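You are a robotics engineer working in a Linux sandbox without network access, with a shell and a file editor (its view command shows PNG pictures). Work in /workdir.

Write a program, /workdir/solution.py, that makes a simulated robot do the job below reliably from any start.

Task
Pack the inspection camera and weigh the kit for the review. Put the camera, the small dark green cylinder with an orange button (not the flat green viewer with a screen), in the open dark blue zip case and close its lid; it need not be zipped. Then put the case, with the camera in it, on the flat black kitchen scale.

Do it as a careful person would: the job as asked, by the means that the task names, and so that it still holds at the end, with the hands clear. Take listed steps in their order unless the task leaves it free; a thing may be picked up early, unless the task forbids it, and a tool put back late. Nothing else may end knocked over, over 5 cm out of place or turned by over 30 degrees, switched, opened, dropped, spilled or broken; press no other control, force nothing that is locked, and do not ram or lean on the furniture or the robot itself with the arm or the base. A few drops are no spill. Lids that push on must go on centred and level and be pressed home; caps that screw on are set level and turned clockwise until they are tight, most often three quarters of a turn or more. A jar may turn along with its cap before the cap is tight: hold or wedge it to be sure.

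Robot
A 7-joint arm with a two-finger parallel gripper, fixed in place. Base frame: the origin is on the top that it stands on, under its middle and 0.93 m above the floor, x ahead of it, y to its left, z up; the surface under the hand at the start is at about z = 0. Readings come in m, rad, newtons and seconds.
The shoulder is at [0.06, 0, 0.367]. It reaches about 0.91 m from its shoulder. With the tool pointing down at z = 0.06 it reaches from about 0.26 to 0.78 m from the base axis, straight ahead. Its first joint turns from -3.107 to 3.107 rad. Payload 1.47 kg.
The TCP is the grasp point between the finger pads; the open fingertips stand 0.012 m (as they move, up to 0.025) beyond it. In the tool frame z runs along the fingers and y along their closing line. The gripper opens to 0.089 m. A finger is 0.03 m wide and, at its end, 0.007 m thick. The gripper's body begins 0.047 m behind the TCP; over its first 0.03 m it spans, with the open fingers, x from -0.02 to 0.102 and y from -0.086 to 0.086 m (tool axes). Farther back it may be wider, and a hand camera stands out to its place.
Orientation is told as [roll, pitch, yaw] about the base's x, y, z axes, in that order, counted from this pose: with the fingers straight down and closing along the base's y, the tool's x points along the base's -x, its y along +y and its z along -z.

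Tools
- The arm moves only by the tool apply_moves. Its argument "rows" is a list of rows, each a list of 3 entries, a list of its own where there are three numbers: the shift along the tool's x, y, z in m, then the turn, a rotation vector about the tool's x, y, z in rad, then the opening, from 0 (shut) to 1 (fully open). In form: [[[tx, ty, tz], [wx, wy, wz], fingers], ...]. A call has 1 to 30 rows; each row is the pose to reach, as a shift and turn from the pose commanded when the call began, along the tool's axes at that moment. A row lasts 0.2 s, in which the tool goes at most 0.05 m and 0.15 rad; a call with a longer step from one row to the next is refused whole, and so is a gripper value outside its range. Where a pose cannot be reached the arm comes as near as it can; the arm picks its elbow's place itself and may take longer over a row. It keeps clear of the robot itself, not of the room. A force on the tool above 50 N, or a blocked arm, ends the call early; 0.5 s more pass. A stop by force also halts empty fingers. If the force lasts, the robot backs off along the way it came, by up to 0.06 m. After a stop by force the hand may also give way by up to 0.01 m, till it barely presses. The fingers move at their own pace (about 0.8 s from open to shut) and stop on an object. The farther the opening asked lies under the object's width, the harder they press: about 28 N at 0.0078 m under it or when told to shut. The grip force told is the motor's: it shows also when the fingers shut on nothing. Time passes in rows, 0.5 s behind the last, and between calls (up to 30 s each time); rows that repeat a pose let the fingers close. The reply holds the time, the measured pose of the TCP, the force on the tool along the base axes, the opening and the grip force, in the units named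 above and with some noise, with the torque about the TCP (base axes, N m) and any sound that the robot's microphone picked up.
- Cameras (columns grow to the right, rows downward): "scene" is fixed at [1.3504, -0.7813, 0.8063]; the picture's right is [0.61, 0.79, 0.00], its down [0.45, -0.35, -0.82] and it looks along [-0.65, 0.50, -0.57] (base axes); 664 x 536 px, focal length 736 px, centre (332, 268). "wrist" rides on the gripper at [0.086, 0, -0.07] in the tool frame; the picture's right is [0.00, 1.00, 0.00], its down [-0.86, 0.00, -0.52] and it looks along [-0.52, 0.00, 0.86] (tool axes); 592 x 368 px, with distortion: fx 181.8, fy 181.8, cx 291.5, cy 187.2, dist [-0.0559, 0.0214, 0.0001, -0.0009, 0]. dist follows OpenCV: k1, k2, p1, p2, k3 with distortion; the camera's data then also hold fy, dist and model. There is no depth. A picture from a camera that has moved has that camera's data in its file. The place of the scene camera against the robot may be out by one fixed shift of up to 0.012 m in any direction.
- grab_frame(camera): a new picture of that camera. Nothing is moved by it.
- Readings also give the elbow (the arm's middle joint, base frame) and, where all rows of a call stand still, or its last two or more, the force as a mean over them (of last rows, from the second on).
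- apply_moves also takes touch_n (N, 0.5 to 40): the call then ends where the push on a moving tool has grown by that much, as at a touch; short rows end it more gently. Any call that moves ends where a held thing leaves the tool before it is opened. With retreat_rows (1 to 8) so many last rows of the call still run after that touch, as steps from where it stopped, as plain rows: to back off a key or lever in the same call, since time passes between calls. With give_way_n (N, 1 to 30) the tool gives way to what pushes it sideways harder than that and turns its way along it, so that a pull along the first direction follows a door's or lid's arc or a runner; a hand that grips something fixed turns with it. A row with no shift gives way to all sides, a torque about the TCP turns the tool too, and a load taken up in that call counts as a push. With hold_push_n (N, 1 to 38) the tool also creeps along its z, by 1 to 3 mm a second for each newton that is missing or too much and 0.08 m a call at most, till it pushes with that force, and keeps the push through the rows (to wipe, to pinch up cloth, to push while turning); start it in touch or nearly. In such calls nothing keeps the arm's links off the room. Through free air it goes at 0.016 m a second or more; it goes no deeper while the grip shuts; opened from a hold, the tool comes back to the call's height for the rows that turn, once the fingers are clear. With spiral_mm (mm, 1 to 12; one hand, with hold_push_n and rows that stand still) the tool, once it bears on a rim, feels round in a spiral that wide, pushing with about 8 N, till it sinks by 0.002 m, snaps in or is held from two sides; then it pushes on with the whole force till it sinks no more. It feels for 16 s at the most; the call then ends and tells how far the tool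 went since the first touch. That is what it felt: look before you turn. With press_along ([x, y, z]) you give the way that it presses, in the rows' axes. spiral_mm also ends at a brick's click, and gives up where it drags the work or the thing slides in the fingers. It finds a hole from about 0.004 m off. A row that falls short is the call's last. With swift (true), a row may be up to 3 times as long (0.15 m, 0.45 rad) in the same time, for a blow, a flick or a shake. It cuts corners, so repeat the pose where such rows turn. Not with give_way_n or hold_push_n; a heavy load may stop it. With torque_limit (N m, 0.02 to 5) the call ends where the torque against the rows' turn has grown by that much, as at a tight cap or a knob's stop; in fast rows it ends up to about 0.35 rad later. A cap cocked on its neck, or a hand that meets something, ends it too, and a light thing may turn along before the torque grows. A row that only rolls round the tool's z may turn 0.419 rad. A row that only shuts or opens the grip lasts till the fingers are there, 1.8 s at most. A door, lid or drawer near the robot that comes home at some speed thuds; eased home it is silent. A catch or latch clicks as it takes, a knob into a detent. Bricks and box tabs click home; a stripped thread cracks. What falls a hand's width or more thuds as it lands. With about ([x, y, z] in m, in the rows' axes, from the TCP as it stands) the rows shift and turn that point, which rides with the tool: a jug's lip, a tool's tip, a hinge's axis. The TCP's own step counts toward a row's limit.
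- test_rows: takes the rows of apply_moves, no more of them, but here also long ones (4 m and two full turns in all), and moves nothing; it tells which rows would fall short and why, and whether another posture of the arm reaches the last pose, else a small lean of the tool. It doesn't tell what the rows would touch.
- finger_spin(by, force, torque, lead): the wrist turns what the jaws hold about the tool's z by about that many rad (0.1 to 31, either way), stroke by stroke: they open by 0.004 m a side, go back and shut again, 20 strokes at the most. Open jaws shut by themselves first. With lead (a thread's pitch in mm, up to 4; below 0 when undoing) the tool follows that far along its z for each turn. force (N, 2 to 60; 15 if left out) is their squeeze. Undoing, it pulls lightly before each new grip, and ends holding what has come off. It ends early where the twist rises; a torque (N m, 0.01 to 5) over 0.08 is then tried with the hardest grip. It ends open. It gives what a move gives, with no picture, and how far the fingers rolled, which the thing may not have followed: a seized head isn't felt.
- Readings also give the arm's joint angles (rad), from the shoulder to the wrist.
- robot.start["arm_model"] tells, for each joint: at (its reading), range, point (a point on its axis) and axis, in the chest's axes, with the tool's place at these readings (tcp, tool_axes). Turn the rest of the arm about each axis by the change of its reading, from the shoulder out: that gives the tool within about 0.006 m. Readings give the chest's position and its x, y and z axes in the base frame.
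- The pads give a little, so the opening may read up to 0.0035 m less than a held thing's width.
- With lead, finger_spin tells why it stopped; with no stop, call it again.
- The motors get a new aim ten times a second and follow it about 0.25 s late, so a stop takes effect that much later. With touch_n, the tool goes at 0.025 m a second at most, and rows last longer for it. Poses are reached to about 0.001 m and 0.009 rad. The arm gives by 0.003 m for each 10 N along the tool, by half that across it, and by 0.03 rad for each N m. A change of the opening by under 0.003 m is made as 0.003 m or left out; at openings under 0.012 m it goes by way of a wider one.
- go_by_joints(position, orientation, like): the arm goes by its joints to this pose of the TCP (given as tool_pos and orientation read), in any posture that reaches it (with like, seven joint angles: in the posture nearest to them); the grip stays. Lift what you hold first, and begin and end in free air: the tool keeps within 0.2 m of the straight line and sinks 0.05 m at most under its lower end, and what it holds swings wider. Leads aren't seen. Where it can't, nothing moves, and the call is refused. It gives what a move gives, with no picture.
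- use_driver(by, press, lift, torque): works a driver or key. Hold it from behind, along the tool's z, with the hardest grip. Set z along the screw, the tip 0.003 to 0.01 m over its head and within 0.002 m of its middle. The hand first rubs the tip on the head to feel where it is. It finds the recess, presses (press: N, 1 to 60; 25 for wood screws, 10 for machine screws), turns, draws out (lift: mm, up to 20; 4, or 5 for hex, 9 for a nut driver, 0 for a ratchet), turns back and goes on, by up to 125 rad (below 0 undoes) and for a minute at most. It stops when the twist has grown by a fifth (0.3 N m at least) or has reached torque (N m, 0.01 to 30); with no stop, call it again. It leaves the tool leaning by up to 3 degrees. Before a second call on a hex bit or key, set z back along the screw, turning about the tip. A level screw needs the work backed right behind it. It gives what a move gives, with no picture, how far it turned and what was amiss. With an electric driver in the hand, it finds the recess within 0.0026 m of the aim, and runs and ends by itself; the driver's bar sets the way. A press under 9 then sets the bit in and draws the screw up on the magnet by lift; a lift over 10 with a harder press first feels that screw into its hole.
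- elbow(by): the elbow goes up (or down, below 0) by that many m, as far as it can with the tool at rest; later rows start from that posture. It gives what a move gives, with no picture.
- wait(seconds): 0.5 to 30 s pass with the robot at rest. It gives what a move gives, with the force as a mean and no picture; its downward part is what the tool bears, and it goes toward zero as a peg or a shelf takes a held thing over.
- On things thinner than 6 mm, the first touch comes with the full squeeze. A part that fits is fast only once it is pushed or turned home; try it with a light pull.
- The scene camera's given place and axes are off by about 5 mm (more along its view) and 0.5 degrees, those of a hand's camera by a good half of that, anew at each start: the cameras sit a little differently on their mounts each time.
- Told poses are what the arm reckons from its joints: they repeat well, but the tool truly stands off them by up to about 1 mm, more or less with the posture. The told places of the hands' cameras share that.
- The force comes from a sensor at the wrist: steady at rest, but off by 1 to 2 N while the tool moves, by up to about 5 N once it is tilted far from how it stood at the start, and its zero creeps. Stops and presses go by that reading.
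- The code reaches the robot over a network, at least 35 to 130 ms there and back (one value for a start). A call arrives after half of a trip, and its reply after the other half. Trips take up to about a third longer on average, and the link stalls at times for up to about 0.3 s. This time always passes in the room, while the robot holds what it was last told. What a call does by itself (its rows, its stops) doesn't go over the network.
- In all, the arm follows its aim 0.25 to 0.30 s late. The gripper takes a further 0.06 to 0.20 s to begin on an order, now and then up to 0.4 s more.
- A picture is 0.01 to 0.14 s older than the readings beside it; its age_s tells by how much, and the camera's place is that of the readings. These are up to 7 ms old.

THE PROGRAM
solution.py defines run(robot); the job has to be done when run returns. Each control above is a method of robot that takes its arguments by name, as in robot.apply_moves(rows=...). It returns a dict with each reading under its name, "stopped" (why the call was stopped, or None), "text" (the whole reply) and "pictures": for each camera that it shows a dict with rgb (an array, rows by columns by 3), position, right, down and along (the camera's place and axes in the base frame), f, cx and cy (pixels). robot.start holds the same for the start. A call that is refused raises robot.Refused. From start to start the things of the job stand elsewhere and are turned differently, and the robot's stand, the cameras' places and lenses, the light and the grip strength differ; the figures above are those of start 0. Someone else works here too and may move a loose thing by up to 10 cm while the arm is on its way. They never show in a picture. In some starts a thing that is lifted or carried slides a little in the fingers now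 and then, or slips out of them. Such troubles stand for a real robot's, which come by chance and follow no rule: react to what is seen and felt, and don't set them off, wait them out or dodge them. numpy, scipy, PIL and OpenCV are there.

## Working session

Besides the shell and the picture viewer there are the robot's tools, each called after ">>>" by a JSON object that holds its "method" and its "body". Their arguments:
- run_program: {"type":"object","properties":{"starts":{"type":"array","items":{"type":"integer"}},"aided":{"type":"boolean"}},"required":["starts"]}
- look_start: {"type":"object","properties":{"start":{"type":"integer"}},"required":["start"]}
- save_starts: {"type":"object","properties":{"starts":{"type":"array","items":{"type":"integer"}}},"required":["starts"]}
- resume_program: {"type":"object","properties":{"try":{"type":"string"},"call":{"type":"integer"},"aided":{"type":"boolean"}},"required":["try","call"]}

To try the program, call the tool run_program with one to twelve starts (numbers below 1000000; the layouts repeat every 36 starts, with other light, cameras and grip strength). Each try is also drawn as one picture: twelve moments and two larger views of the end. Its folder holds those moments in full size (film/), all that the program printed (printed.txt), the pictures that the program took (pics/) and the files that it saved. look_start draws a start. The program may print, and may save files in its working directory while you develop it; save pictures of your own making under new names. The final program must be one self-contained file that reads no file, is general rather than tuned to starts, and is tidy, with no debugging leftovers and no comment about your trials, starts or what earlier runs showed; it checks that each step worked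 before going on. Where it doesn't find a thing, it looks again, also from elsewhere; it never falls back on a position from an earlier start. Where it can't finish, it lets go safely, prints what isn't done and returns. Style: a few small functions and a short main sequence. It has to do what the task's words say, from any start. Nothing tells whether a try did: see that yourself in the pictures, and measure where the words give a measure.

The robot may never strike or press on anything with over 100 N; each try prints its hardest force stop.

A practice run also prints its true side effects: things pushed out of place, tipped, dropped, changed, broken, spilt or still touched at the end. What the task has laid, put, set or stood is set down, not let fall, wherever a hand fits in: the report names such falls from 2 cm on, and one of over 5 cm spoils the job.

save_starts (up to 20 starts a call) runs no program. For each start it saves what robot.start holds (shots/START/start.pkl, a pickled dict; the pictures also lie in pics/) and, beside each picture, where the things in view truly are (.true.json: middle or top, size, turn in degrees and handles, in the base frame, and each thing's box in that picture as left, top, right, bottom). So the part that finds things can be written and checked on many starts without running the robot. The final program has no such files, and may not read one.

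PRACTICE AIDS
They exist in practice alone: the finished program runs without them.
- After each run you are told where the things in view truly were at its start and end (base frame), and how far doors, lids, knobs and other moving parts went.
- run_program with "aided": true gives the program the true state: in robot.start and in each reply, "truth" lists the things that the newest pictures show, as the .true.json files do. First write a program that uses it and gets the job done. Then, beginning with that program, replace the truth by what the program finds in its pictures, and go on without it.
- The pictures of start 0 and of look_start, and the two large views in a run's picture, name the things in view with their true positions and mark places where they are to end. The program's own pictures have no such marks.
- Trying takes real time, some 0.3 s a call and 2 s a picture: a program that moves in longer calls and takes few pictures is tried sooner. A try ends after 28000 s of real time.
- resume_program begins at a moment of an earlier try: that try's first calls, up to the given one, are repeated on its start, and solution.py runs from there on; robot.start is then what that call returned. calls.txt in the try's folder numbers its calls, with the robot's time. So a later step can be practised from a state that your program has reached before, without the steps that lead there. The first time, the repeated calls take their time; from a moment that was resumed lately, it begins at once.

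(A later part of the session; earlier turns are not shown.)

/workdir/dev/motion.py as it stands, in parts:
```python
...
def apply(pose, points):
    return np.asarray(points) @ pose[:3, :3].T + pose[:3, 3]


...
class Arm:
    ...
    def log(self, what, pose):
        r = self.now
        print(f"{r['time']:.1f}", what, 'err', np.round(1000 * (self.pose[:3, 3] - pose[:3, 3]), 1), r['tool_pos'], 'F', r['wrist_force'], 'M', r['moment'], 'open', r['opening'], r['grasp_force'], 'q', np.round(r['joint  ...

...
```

```bash
cd /workdir; ls; ls dev runs; cat dev/motion.py; cat dev/aided.py
```

```text
dev
pics
runs
shots
solution.py
start0
dev:
a.png
aided.py
base.py
fing.py
hand.py
motion.py
pr.sh
sc0.png
sc1.png
sc2.png
sc3.png
sc4.png
sc5.png
sheet.py
summ.py
tri.py
vis0.py
wr0.png
wr1.png
wr2.png
wr3.png

runs:
003_start0
004_start6
005_start0
005_start17
005_start21
005_start33
006_start0
006_start21
006_start33
007_start10
007_start33
import itertools

import cv2
import numpy as np
from scipy.spatial.transform import Rotation

DEG = np.pi / 180
FULL_OPEN = 0.0888
CASE_HALF = np.array([0.0415, 0.074])
CASE_CORNER = 0.024
SHELL = 0.019
HINGE = np.array([-0.0426, 0.0, 0.02])
SCALE_HALF = np.array([0.075, 0.09])
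SCALE_TOP = 0.018
CAMERA_RADIUS = 0.013


def shift(x=0.0, y=0.0, z=0.0):
    pose = np.eye(4)
    pose[:3, 3] = x, y, z
    return pose


def turn(axis, angle):
    pose = np.eye(4)
    pose[:3, :3] = cv2.Rodrigues(np.asarray(axis, float) * angle)[0]
    return pose


X, Y, Z = np.eye(3)
DOWN = turn(Y, np.pi)


def flat(x, y, yaw, z=0.0):
    return shift(x, y, z) @ turn(Z, yaw)


def apply(pose, points):
    return np.asarray(points) @ pose[:3, :3].T + pose[:3, 3]


def rotvec(matrix):
    return Rotation.from_matrix(matrix[:3, :3]).as_rotvec()


def aim(yaw, pitch=0.0, roll=0.0):
    return turn(Z, yaw) @ turn(X, roll) @ turn(Y, pitch) @ DOWN


def lid_frame(angle):
    return shift(*HINGE) @ turn(Y, -angle) @ shift(-HINGE[0])


def tip_length(opening):
    return np.interp(opening, [0, 0.027, 0.044, 0.067, 0.089], [0.0244, 0.025, 0.0237, 0.0195, 0.012])


def hand_balls(opening):
    tip, half = tip_length(opening), opening / 2
    balls = [(0.093, 0, -0.082, 0.022), (-0.04, 0, -0.12, 0.028), (0, 0, -0.13, 0.048),
             (0, 0, -0.19, 0.045), (0, 0, -0.25, 0.05)]
    for side in (-1, 1):
        balls += [(x, side * (half + 0.0035), tip - back, 0.0035)
                  for x in (-0.0115, 0.0115) for back in (0.0035, 0.012, 0.02, 0.028)]
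        balls += [(0, side * (half + 0.01), tip - 0.045, 0.016), (0, side * (half + 0.027), tip - 0.08, 0.016),
                  (0, side * 0.028, -0.08, 0.025)]
    balls = np.array(balls)
    return balls[:, :3], balls[:, 3]


def gap_to_shell(frame, centres, radii):
    local = apply(np.linalg.inv(frame), centres)
    side = np.linalg.norm(np.maximum(np.abs(local[:, :2]) - CASE_HALF + CASE_CORNER, 0), axis=1) - CASE_CORNER
    face = np.abs(local[:, 2] - SHELL / 2) - SHELL / 2
    outside = np.hypot(np.maximum(side, 0), np.maximum(face, 0))
    return np.min(outside + np.minimum(np.maximum(side, face), 0) - radii)


def overhang(pose, opening):
    centres, radii = hand_balls(opening)
    centres = apply(pose, centres)
    return max(0.0, np.max(np.minimum(np.hypot(*centres[:, :2].T) + radii - 0.77, centres[:, 2] + radii - 0.19)))


class Arm:
    def __init__(self, robot):
        self.robot, self.now, self.grip = robot, robot.start, 1.0
        model = robot.start["arm_model"]
        self.at, self.limits = np.array(model["at"]), np.array(model["range"])
        chest = np.array(robot.start["chest position"])
        self.points, self.axes = np.array(model["point"]) + chest, np.array(model["axis"])
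        self.home = shift(*(model["tcp"] + chest))
        self.home[:3, :3] = np.array(model["tool_axes"]).T

    @property
    def pose(self):
        pose = shift(*self.now["tool_pos"])
        pose[:3, :3] = Rotation.from_euler("xyz", self.now["orientation"]).as_matrix()
        return pose @ DOWN

    def forward(self, joints):
        chain, points, axes = np.eye(4), [], []
        for point, axis, angle in zip(self.points, self.axes, joints - self.at):
            points.append(apply(chain, point))
            axes.append(chain[:3, :3] @ axis)
            chain = chain @ shift(*point) @ turn(axis, angle) @ shift(*-point)
        pose = chain @ self.home
        return pose, np.hstack([np.cross(axes, pose[:3, 3] - points), axes]).T

    def inverse(self, pose, seed=None):
        if seed is None:
            bearing = np.arctan2(pose[1, 3], pose[0, 3] - self.points[0, 0])
            spin = (bearing - np.arctan2(pose[1, 1], pose[0, 1]) + 2.5 * np.pi) % (2 * np.pi) - np.pi
            seed = [bearing, 0.6, 0, 1.7, 0, 0.9, spin]
        joints = np.array(seed, float)
        for _ in range(30):
            reached, jacobian = self.forward(joints)
            error = np.r_[pose[:3, 3] - reached[:3, 3], rotvec(pose @ np.linalg.inv(reached))]
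            if np.linalg.norm(error) < 1e-3:
                free = np.all(np.abs(joints[:, None] - self.limits) > 0.15) and np.all(joints == np.clip(joints, *self.limits.T))
                return joints if free and joints[3] > 0.7 else None
            jacobian[:, 2] *= 0.2
            step = jacobian.T @ np.linalg.solve(jacobian @ jacobian.T + 1e-4 * np.eye(6), error)
            step[2] *= 0.2
            joints += step * min(1, 0.5 / np.abs(step).max())
        return None

    def reaches(self, poses, joints=None):
        for pose in poses:
            joints = self.inverse(pose, joints)
            if joints is None:
                return False
        return True

    def move(self, *poses, step=0.04, **stops):
        path, last = [], self.pose
        for pose in poses:
            way, spin = pose[:3, 3] - last[:3, 3], rotvec(pose @ np.linalg.inv(last))
            count = int(max(np.linalg.norm(way) / step, np.linalg.norm(spin) / 0.11)) + 1
            for share in np.arange(1, count + 1) / count:
                between = turn(spin, share) @ last
                between[:3, 3] = last[:3, 3] + share * way
                path.append(between)
            last = pose
        for first in range(0, len(path), 30):
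            steps = np.linalg.inv(self.pose) @ np.array(path[first:first + 30])
            rows = [[s[:3, 3].tolist(), rotvec(s).tolist(), self.grip] for s in steps]
            self.now = self.robot.apply_moves(rows=rows, **stops)
            self.log('move', poses[-1])
            if self.now["stopped"]:
                break
        return self.now["stopped"]

    def log(self, what, pose):
        r = self.now
        print(f"{r['time']:.1f}", what, 'err', np.round(1000 * (self.pose[:3, 3] - pose[:3, 3]), 1), r['tool_pos'], 'F', r['wrist_force'], 'M', r['moment'], 'open', r['opening'], r['grasp_force'], 'q', np.round(r['joint angles'], 2), (r['stopped'] or '')[:150], [l for l in r['text'].split('\n') if 'sound' in l or 'heard' in l])

    def jaws(self, opening):
        self.grip = float(np.clip(opening / FULL_OPEN, 0, 1))
        self.now = self.robot.apply_moves(rows=[[[0, 0, 0], [0, 0, 0], self.grip]])
        self.log('jaws', self.pose)
        return self.now["opening"]

    def swing(self, pose):
        joints = self.inverse(pose)
        angles = Rotation.from_matrix((pose @ DOWN)[:3, :3]).as_euler("xyz")
        self.now = self.robot.go_by_joints(position=pose[:3, 3].tolist(), orientation=angles.tolist(), like=joints.tolist())
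        self.log('swing', pose)


def drawn_in(pose, height=0.2, radius=0.62):
    pose = pose.copy()
    pose[:2, 3] *= min(1, radius / np.hypot(*pose[:2, 3]))
    pose[2, 3] = max(pose[2, 3], height)
    return pose


def raised(pose, height):
    return shift(z=max(0, height - pose[2, 3])) @ pose

import pickle
LOG=[]; T={}; TEST=True
def look(arm, tag, cam='wrist'):
    r = arm.robot.grab_frame(camera=cam)
    for x in r['truth']: T[x['name']] = x
    LOG.append(dict(tag=tag, pic=r['pictures'][cam], cam=cam, truth=r['truth'], known=dict(T), pose=arm.pose, opening=arm.now['opening']))
    pickle.dump(LOG, open('log.pkl','wb'))
    print('  look', tag, [(x['name'], x['centre'], x.get('yaw', x.get('now'))) for x in r['truth'] if x['name'] in ('inspection camera','zip case','zip case lid','kitchen scale')])
def tf(n):
    x=T[n]; return flat(x['centre'][0], x['centre'][1], x['yaw']*DEG)

def first_feasible(arm, options):
    for cost, poses, *rest in sorted(options, key=lambda o: o[0]):
        if arm.reaches(poses):
            print('plan', round(cost,3), np.array(rest).tolist())
            return (poses, *rest)
    raise RuntimeError('no plan')

def travel(arm, pose):
    arm.move(raised(arm.pose, 0.14), drawn_in(arm.pose))
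    arm.swing(drawn_in(pose))
    arm.move(raised(pose, 0.14), pose)

def plan_drop(arm, case, lid, pitches):
    options = []
    for yaw, pitch, roll, along in itertools.product((90, -90), pitches, (0, -10, 10), (0, -0.012, 0.012)):
        pose = case @ shift(0.003, along, 0.005 + CAMERA_RADIUS) @ aim(yaw * DEG, pitch * DEG, roll * DEG) @ shift(z=-0.018)
        poses = [pose @ shift(z=-0.08), pose]
        centres, radii = hand_balls(0.04)
        gap = min(gap_to_shell(case @ lid_frame(lid), apply(p, centres), radii) for p in poses)
        cost = abs(pitch) / 10 + abs(roll) / 4 + abs(along) * 100 + 100 * sum(overhang(p, 0.04) for p in poses) + 500 * max(0, 0.008 - gap)
        options.append((cost, poses, pitch, yaw, roll, along, round(gap,3)))
    return first_feasible(arm, options)

def lid_contact(case, angle, lean, along, opening):
    centres, radii = hand_balls(opening)
    frame, pose = case @ lid_frame(angle), case @ lean
    tip = np.array([0, -np.sign(lean[0, 1]) * opening / 2, tip_length(opening)])
    spot = [np.interp(angle / DEG, [0, 60, 115], [0.008, 0.018, 0.026]), along, SHELL]
    pose[:3, 3] = apply(frame, spot) - pose[:3, :3] @ tip
    for _ in range(8):
        pose[:3, 3] += frame[:3, 2] * max(0, -gap_to_shell(frame, apply(pose, centres), radii))
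    return pose

def plan_shut(arm, case, lid):
    options = []
    near = -np.sign(case[:2, 1] @ case[:2, 3])
    for opening, forward, sideways, spin, along in itertools.product((0, FULL_OPEN), (0, 6, 12), (0, 15, 30, 45), (90, 270), (0, 0.03)):
        centres, radii = hand_balls(opening)
        lean = turn(Y, forward * DEG) @ turn(X, -near * sideways * DEG) @ aim(spin * DEG)
        arc = [lid_contact(case, a, lean, near * along, opening) for a in np.linspace(lid, 0, 9)]
        behind = shift(*(-0.012 * case[:3, 0])) @ arc[0]
        poses = [shift(z=0.045) @ behind, behind] + arc
        low = min(apply(arc[-1], centres[:5])[:, 2] - radii[:5])
        cost = forward / 3 + sideways / 15 + along * 60 + (max(overhang(p, opening) for p in poses) / 0.015) ** 2 + 30 * max(0, 0.1 - low) + 300 * max(0, 0.05 - low) + opening * 5
        options.append((cost, poses, opening, forward, sideways, spin, along, round(low, 3), round(max(overhang(p, opening) for p in poses), 3)))
    return first_feasible(arm, options)

def plan_grip(arm, case):
    options = []
    for yaw, pitch, along in itertools.product((90, -90), (0, 10, 20, 30), (0, -0.015, 0.015)):
        pose = case @ shift(0, along, 0.004 + 0.015 * np.sin(pitch * DEG)) @ aim(yaw * DEG, pitch * DEG) @ shift(z=-0.016)
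        poses = [pose @ shift(z=-0.08), pose]
        cost = abs(pitch) / 10 + abs(along) * 150 + 100 * sum(overhang(p, FULL_OPEN) for p in poses)
        options.append((cost, poses, pitch, yaw, along))
    return first_feasible(arm, options)

def main(robot):
    arm = Arm(robot)
    for x in robot.start['truth']: T[x['name']] = x
    look(arm, 'start', 'scene')
    for x, y, w in ((0.47, 0.08, 0.5), (0.6, -0.33, np.pi), (0.62, -0.02, np.pi)):
        arm.swing(shift(x, y, 0.24) @ aim(w + np.arctan2(y, x), 25 * DEG)); look(arm, 'survey')
    case, lid = tf('zip case'), T['zip case lid']['now'] * DEG
    poses, pitch, *_ = plan_drop(arm, case, lid, (0, 10, 20))
    cam = tf('inspection camera')
    options = []
    for yaw in (0, 180):
        pose = cam @ shift(-0.004, 0, CAMERA_RADIUS) @ aim(yaw * DEG, pitch * DEG) @ shift(z=-0.018)
        options.append((pose[:2, 2] @ pose[:2, 3], [pose @ shift(z=-0.08), pose], yaw))
    (hover, grasp), _ = first_feasible(arm, options)
    arm.jaws(0.055)
    arm.swing(raised(hover, 0.15)); arm.move(hover); look(arm, 'cam hover')
    moved = shift(*(tf('inspection camera')[:3, 3] - cam[:3, 3])); hover, grasp = moved @ hover, moved @ grasp
    arm.move(hover)
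    arm.move(grasp, touch_n=4)
    arm.jaws(0)
    arm.move(hover); look(arm, 'cam held')
    travel(arm, poses[0]); look(arm, 'drop hover')
    case, lid = tf('zip case'), T['zip case lid']['now'] * DEG
    poses, *_ = plan_drop(arm, case, lid, (pitch,))
    arm.move(poses[0])
    arm.move(shift(z=-0.008) @ poses[1], touch_n=3)
    arm.jaws(0.04)
    arm.move(poses[0]); arm.jaws(1); look(arm, 'dropped'); look(arm, 'dropped', 'scene')
    case, lid = tf('zip case'), T['zip case lid']['now'] * DEG
    poses, opening, *_ = plan_shut(arm, case, lid)
    arm.jaws(opening)
    travel(arm, poses[0]); look(arm, 'shut hover')
    arm.move(*poses[1:6], step=0.008, touch_n=8); look(arm, 'shutting', 'scene')
    arm.move(*poses[6:-1], step=0.008, touch_n=8)
    arm.move(poses[-1], shift(z=-0.01) @ poses[-1], step=0.0015, touch_n=4)
    arm.move(shift(z=0.06) @ arm.pose); arm.jaws(1); look(arm, 'shut'); 
    case = tf('zip case')
    (hover, grasp), *_ = plan_grip(arm, case)
    travel(arm, hover); look(arm, 'grip hover')
    case = tf('zip case')
    (hover, grasp), *_ = plan_grip(arm, case)
    arm.move(grasp @ shift(z=-0.042)); look(arm, 'grip near')
    if TEST:
        for off in (0.003, -0.003, 0.005, -0.005, 0.008, -0.008):
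            case = tf('zip case'); (hover, grasp), *_ = plan_grip(arm, case)
            print('OFFSET', off)
            arm.move(grasp @ shift(y=off, z=-0.042)); arm.move(grasp @ shift(y=off), step=0.004, touch_n=4); arm.move(grasp @ shift(y=off, z=-0.042)); look(arm, 'tolerance')
        case = tf('zip case'); (hover, grasp), *_ = plan_grip(arm, case); arm.move(grasp @ shift(z=-0.042))
    arm.move(grasp, step=0.004, touch_n=4); look(arm, 'grip at')
    arm.jaws(0)
    held = np.linalg.inv(case) @ arm.pose
    arm.move(shift(z=0.045) @ arm.pose, step=0.015); look(arm, 'lifted')
    scale = tf('kitchen scale')
    options = []
    for yaw in (0, 90, 180, 270):
        goal = scale @ flat(0, 0, yaw * DEG, SCALE_TOP)
        spin = rotvec(goal @ np.linalg.inv(case))[2]
        path = [flat(*(case[:2, 3] + s * (goal[:2, 3] - case[:2, 3])), np.arctan2(case[1, 0], case[0, 0]) + s * spin, 0.045) @ held for s in np.linspace(0, 1, 6)]
        options.append((abs(spin) + (yaw % 180 == 0) * 3, path + [goal @ held], yaw))
    path, _ = first_feasible(arm, options)
    arm.move(*path[:-1], step=0.025); look(arm, 'over scale')
    arm.move(shift(z=-0.01) @ path[-1], step=0.004, touch_n=4)
    arm.jaws(1)
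    arm.move(arm.pose @ shift(z=-0.04), step=0.01); arm.move(arm.pose @ shift(z=-0.08)); look(arm, 'end'); look(arm, 'end', 'scene')

def run(robot):
    import io, contextlib, traceback
    buf = io.StringIO()
    with contextlib.redirect_stdout(buf):
        try: main(robot)
        except Exception: print(traceback.format_exc())
    open('full.txt', 'w').write(buf.getvalue())
    print(buf.getvalue()[-200:])
```

```bash
cd /workdir; cat dev/vis0.py dev/sheet.py dev/pr.sh; cat shots/0/pics/000_wrist.true.json | head -c 3000; echo; cat shots/0/pics/000_wrist.json
```

```text
import sys,pickle,glob; sys.path.insert(0,'/workdir/dev')
from motion import *
WOOD=np.array([0.85,0.67,0.49],np.float32)
def norm(rgb):
    im=cv2.GaussianBlur(rgb.astype(np.float32)/255,(0,0),0.7)
    top=im[:300,60:-60].reshape(-1,3); w=top[:,0]-top[:,2]
    wood=np.median(top[w>0.6*np.percentile(w,95)],axis=0)
    return im*WOOD/wood, wood
out=[]
for run,tags in (('004_start6',(1,)),('006_start21',(3,)),('007_start33',(3,8)),('007_start10',(1,2))):
    L=[l for l in pickle.load(open(f'runs/{run}/log.pkl','rb'))]
    for k in tags:
        im,wood=norm(L[k]['pic']['rgb']); print(run,L[k]['tag'],wood.round(2))
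        r,g,b=im.transpose(2,0,1)
        ground=np.clip((r-1.5*np.maximum(b-r,0)-0.2)/0.45,0,1)
        green=np.clip((g-np.maximum(r,b)+0.01)/0.05,0,1)
        blue=np.clip((b-r)/0.08+0.5,0,1)
        warm=np.clip((r-b)/0.3,0,1)
        out.append(np.hstack([np.clip(im[...,::-1],0,1),np.dstack([ground]*3),np.dstack([blue,green,warm])])[:300])
cv2.imwrite('dev/a.png',(np.vstack(out[:5])*255).astype(np.uint8))
L=pickle.load(open('runs/006_start0/log.pkl','rb')); out=[]
for run in ('006_start0','007_start33','007_start10'):
  for l in pickle.load(open(f'runs/{run}/log.pkl','rb')):
    if l['tag']=='cam hover':
        p=l['pic']; c=l['known']['inspection camera']; F=flat(*c['centre'][:2],c['yaw']*DEG)
        y,x=np.meshgrid(np.arange(-0.025,0.025,0.0002),np.arange(-0.05,0.05,0.0002),indexing='ij')
        u,v=cv2.projectPoints(apply(F,np.stack([x,y,0*x+0.018],-1)).reshape(-1,3)-p['position'],cv2.Rodrigues(np.array([p['right'],p['down'],p['along']]))[0],np.zeros(3),np.array([[p['f'],0,p['cx']],[0,p['fy'],p['cy']],[0,0,1]]),p['dist'])[0].reshape(*x.shape,2).astype('f4').transpose(2,0,1)
        o=cv2.remap(p['rgb'][...,::-1],u,v,cv2.INTER_CUBIC); o[::50,::2]=255; o[::2,::50]=255; out.append(o)
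cv2.imwrite('dev/b.png',np.hstack(out))
import pickle,sys,cv2,numpy as np
L=pickle.load(open(sys.argv[1]+'/log.pkl','rb'))
sel=[l for l in L if l['cam']==(sys.argv[2] if len(sys.argv)>2 else 'wrist')]
if len(sys.argv)>3: sel=[sel[int(k)] for k in sys.argv[3].split(',')]
ims=[]
for k,l in enumerate(sel):
    im=l['pic']['rgb'][...,::-1].copy(); cv2.putText(im,f"{k} {l['tag']}",(5,20),0,0.6,(0,255,255),2); ims.append(im)
while len(ims)%3: ims.append(ims[0]*0)
cv2.imwrite('dev/a.png',np.vstack([np.hstack(ims[i:i+3]) for i in range(0,len(ims),3)]))
print([l['tag'] for l in sel])
#!/bin/bash
sed -e "s/the force on the tool changed by as much as was asked.*got/TOUCH/; s/inspection camera/cam/g; s/zip case lid/lid/g; s/zip case/case/g; s/, ('kitchen scale.*//; s/ q \[[^]]*\]//; s/[][(),']//g" $1/full.txt
{"time_s": 0.0, "things": [{"name": "inspection camera", "centre": [0.395, 0.058, 0.013], "size": [0.026, 0.026, 0.078], "yaw": -37.0, "tilt": 90, "foot_top_z": [0.0, 0.026], "handles": [[0.39, 0.062, 0.013]], "box": [429, 89, 480, 132]}, {"name": "zip case", "centre": [0.77, -0.068, 0.01], "size": [0.083, 0.148, 0.019], "yaw": -40.0, "tilt": 0, "foot_top_z": [0.0, 0.019], "box": [325, 229, 364, 266]}, {"name": "zip case lid", "centre": [0.713, -0.021, 0.052], "handles": [[0.707, -0.016, 0.094]], "moves": "turns", "axis": [-0.64, -0.77, 0.0], "pivot": [0.737, -0.041, 0.02], "now": 115.0, "shut_open": [0.0, 178.0], "box": [349, 228, 367, 244]}, {"name": "kitchen scale", "centre": [0.649, -0.428, 0.009], "size": [0.15, 0.18, 0.018], "yaw": 28.0, "tilt": 0, "foot_top_z": [0.0, 0.018], "box": [175, 182, 261, 242]}, {"name": "cradle plug", "centre": [0.474, -0.219, 0.011], "size": [0.008, 0.015, 0.02], "yaw": 135.0, "tilt": 90, "foot_top_z": [0.007, 0.015], "box": [297, 144, 310, 155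]}, {"name": "power bank", "centre": [0.527, -0.272, 0.011], "size": [0.022, 0.066, 0.13], "yaw": 135.0, "tilt": 90, "foot_top_z": [0.0, 0.022], "box": [249, 143, 309, 200]}, {"name": "cradle lead", "centre": [0.483, -0.146, 0.003], "corners": [[0.505, -0.115, 0.002], [0.444, -0.152, 0.002], [0.462, -0.207, 0.011], [0.555, -0.152, 0.003]], "top_z": 0.011, "box": [309, 133, 353, 183]}, {"name": "charging cradle", "centre": [0.58, -0.177, 0.014], "size": [0.068, 0.068, 0.028], "yaw": -45.0, "tilt": 0, "foot_top_z": [0.0, 0.028], "box": [305, 179, 334, 206]}, {"name": "viewer still button", "centre": [0.315, -0.061, 0.019], "handles": [[0.315, -0.061, 0.021]], "moves": "slides", "axis": [0.0, 0.0, -1.0], "now": -0.0, "shut_open": [0.0, 0.002], "box": [399, 51, 410, 64]}, {"name": "viewer power button", "centre": [0.335, -0.041, 0.019], "handles": [[0.335, -0.041, 0.021]], "moves": "slides", "axis": [0.0, 0.0, -1.0], "now": -0.0, "shut_open": [0.0, 0.002], "box": [408, 68, 418, 78]}, {"name": "white charging lead", "centre": [0.565, -0.456, 0.015], "corners": [[0.587, -0.429, 0.033], [0.584, -0.425, 0.032], [0.527, -0.477, 0.003], [0.541, -0.484, 0.004]], "top_z": 0.033, "box": [187, 171, 213, 202]}, {"name": "quick start card", "centre": [0.516, -0.474, 0.0], "size": [0.064, 0.056, 0.001], "yaw": -45.0, "tilt": 0, "foot_top_z": [0.0, 0.001], "box": [171, 149, 207, 183]}, {"name": "small white plug", "centre": [0.517, -0.486, 0.004], "size": [0.006, 0.011, 0.015], "yaw": -5.0, "tilt": 90, "foot_top_z": [0.001, 0.007], "box": [176, 162, 189, 173]}, {"name": "camera viewer", "centre": [0.29, -0.014, 0.009], "size": [0.018, 0.078, 0.136], "yaw": -50.0, "tilt": 90, "foot_top_z": [0.0, 0.018], "box": [384, -5, 500, 92]}, {"name": "lid pocket cord", "centre": [0.687, -0.059, 0.054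], "corners": [[0.702, -0.071, 0.023], [0.673, -0.048, 0.086], [0.673, -0.048, 0.086], [0.702, -0.071, 0.023]], "top_z": 0.086}, {"name": "big white plug", "centre": [0.53, -0.495, 0.004], "size": [0.008, 0
{"position": [0.3463, -0.2416, 0.3708], "right": [-0.0003, 1.0, -0.0011], "down": [0.8554, 0.0007, 0.518], "along": [0.518, -0.0008, -0.8554], "f": 181.8, "cx": 291.5, "cy": 187.2, "fy": 181.8, "dist": [-0.0559, 0.0214, 0.0001, -0.0009, 0], "model": "radial", "age_s": 0.029}
```

```bash
cd /workdir; sed -i "s/L=\[l for l in pickle.load(open(f'runs\/{run}\/log.pkl','rb'))\]/L=[l for l in pickle.load(open(f'runs\/{run}\/log.pkl','rb')) if l['cam']=='wrist']/; s/('007_start33',(3,8))/('007_start33',(2,9))/; s/('004_start6',(1,))/('004_start6',(1,))/; s/('006_start21',(3,))/('006_start21',(2,))/; s/('007_start10',(1,2))/('007_start10',(0,1))/" dev/vis0.py; python dev/vis0.py
```

```text
004_start6 survey [0.68 0.55 0.43]
006_start21 survey [0.7  0.59 0.47]
007_start33 survey [0.64 0.5  0.38]
007_start33 grip hover [0.6  0.47 0.35]
007_start10 survey [0.92 0.78 0.63]
007_start10 survey [0.82 0.7  0.56]
```

View /workdir/dev/a.png

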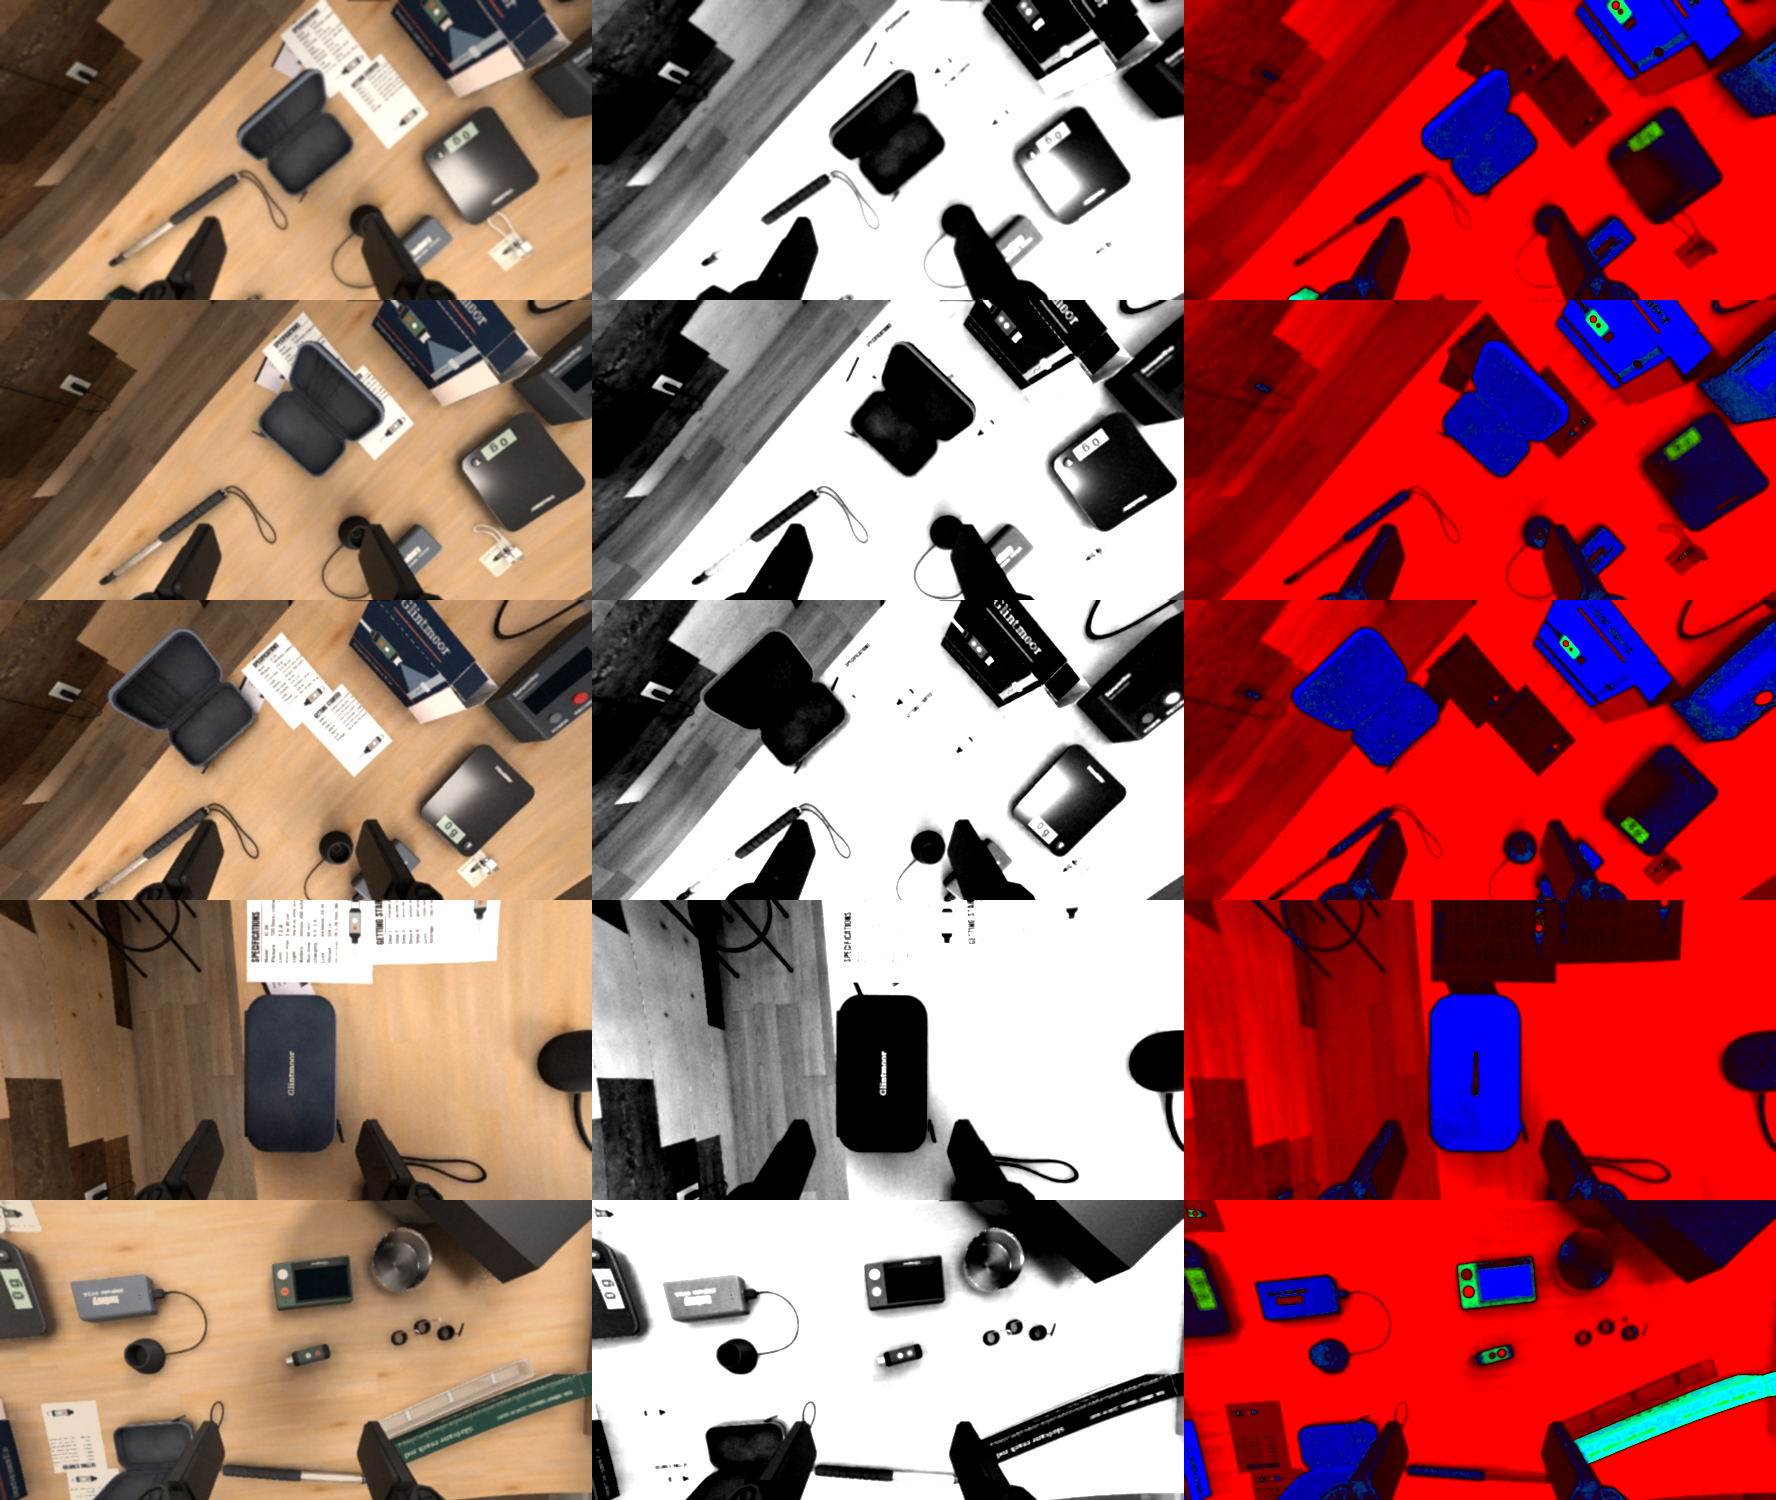

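View /workdir/dev/b.png

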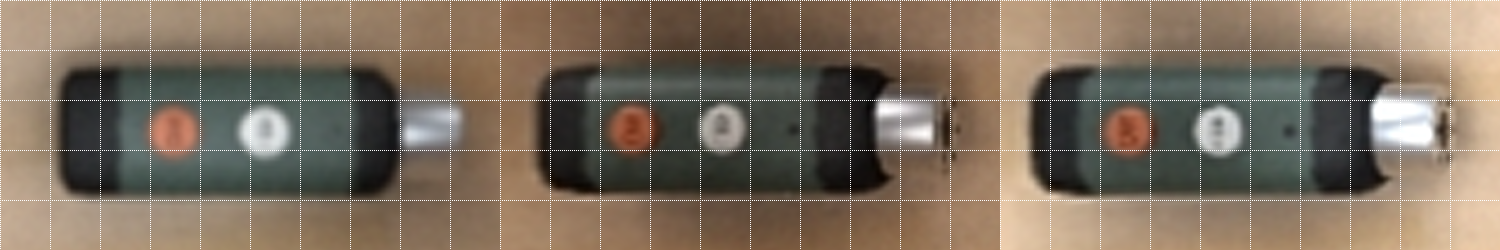

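```bash
cd /workdir; cat dev/fing.py; cat > dev/fing2.py <<'E'
import sys,pickle; sys.path.insert(0,'/workdir/dev')
from motion import *
out=[]
for run in ('004_start6','006_start0','007_start33','007_start10'):
    L=[l for l in pickle.load(open(f'runs/{run}/log.pkl','rb')) if l['cam']=='wrist' and l['tag']=='survey']
    im=np.max([l['pic']['rgb'] for l in L],0); p=L[0]['pic']; pose=L[0]['pose']
    im=((im/255.)**0.5*255).astype(np.uint8)
    big=cv2.resize(im[200:368,120:470,::-1],None,fx=2.5,fy=2.5,interpolation=cv2.INTER_CUBIC)
    for s in (-1,1):
        pts=np.array([(x,s*y,z) for x in(-.015,.015) for y in (.0444,.0514) for z in (.012,-0.02)])
        uv=cv2.projectPoints(apply(pose,pts)-p['position'],cv2.Rodrigues(np.array([p['right'],p['down'],p['along']]))[0],np.zeros(3),np.array([[p['f'],0,p['cx']],[0,p['fy'],p['cy']],[0,0,1]]),np.array(p['dist']))[0].reshape(-1,2)
        for u,v in uv: cv2.circle(big,(int((u-120+.5)*2.5),int((v-200+.5)*2.5)),2,(0,0,255),-1)
    out.append(big)
cv2.imwrite('dev/a.png',np.vstack([np.hstack(out[:2]),np.hstack(out[2:])]))
E
python dev/fing2.py
```

```text
import sys,pickle; sys.path.insert(0,'/workdir/dev')
from motion import *
def proj(p,P):
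    d=np.asarray(P)-p['position']; z=d@p['along']; x=d@p['right']/z; y=d@p['down']/z
    k1,k2,p1,p2,k3=p['dist']; r=x*x+y*y; g=1+r*(k1+r*(k2+r*k3))
    return p['cx']+p['f']*(x*g+2*p1*x*y+p2*(r+2*x*x)), p['cy']+p['fy']*(y*g+p1*(r+2*y*y)+2*p2*x*y)
out=[]
for i in range(36):
    s=pickle.load(open(f'shots/{i}/start.pkl','rb')); p=s['pictures']['wrist']
    class R: start=s
    a=Arm(R); T=a.pose
    y,z=np.meshgrid(np.arange(-0.07,0.0701,0.00025),np.arange(0.025,-0.04,-0.00025))
    u,v=proj(p,apply(T,np.stack([0*y+0.015,y,z],-1)))
    im=cv2.remap(p['rgb'][...,::-1],u.astype('f4'),v.astype('f4'),cv2.INTER_CUBIC)
    for k in (-0.0444,0.0444,-0.0514,0.0514): im[:,int(round((k+0.07)/0.00025))]=(0,255,0)
    im[int((0.025-0.012)/0.00025)]=(0,255,0)
    out.append(im)
    if i<12: print(i,apply(np.linalg.inv(T),p['position']).round(4),(T[:3,:3].T@p['along']).round(3),p['f'],p['cx'],p['cy'])
cv2.imwrite('dev/a.png',np.vstack([np.hstack(out[r*3:r*3+3]) for r in range(3)]))
```

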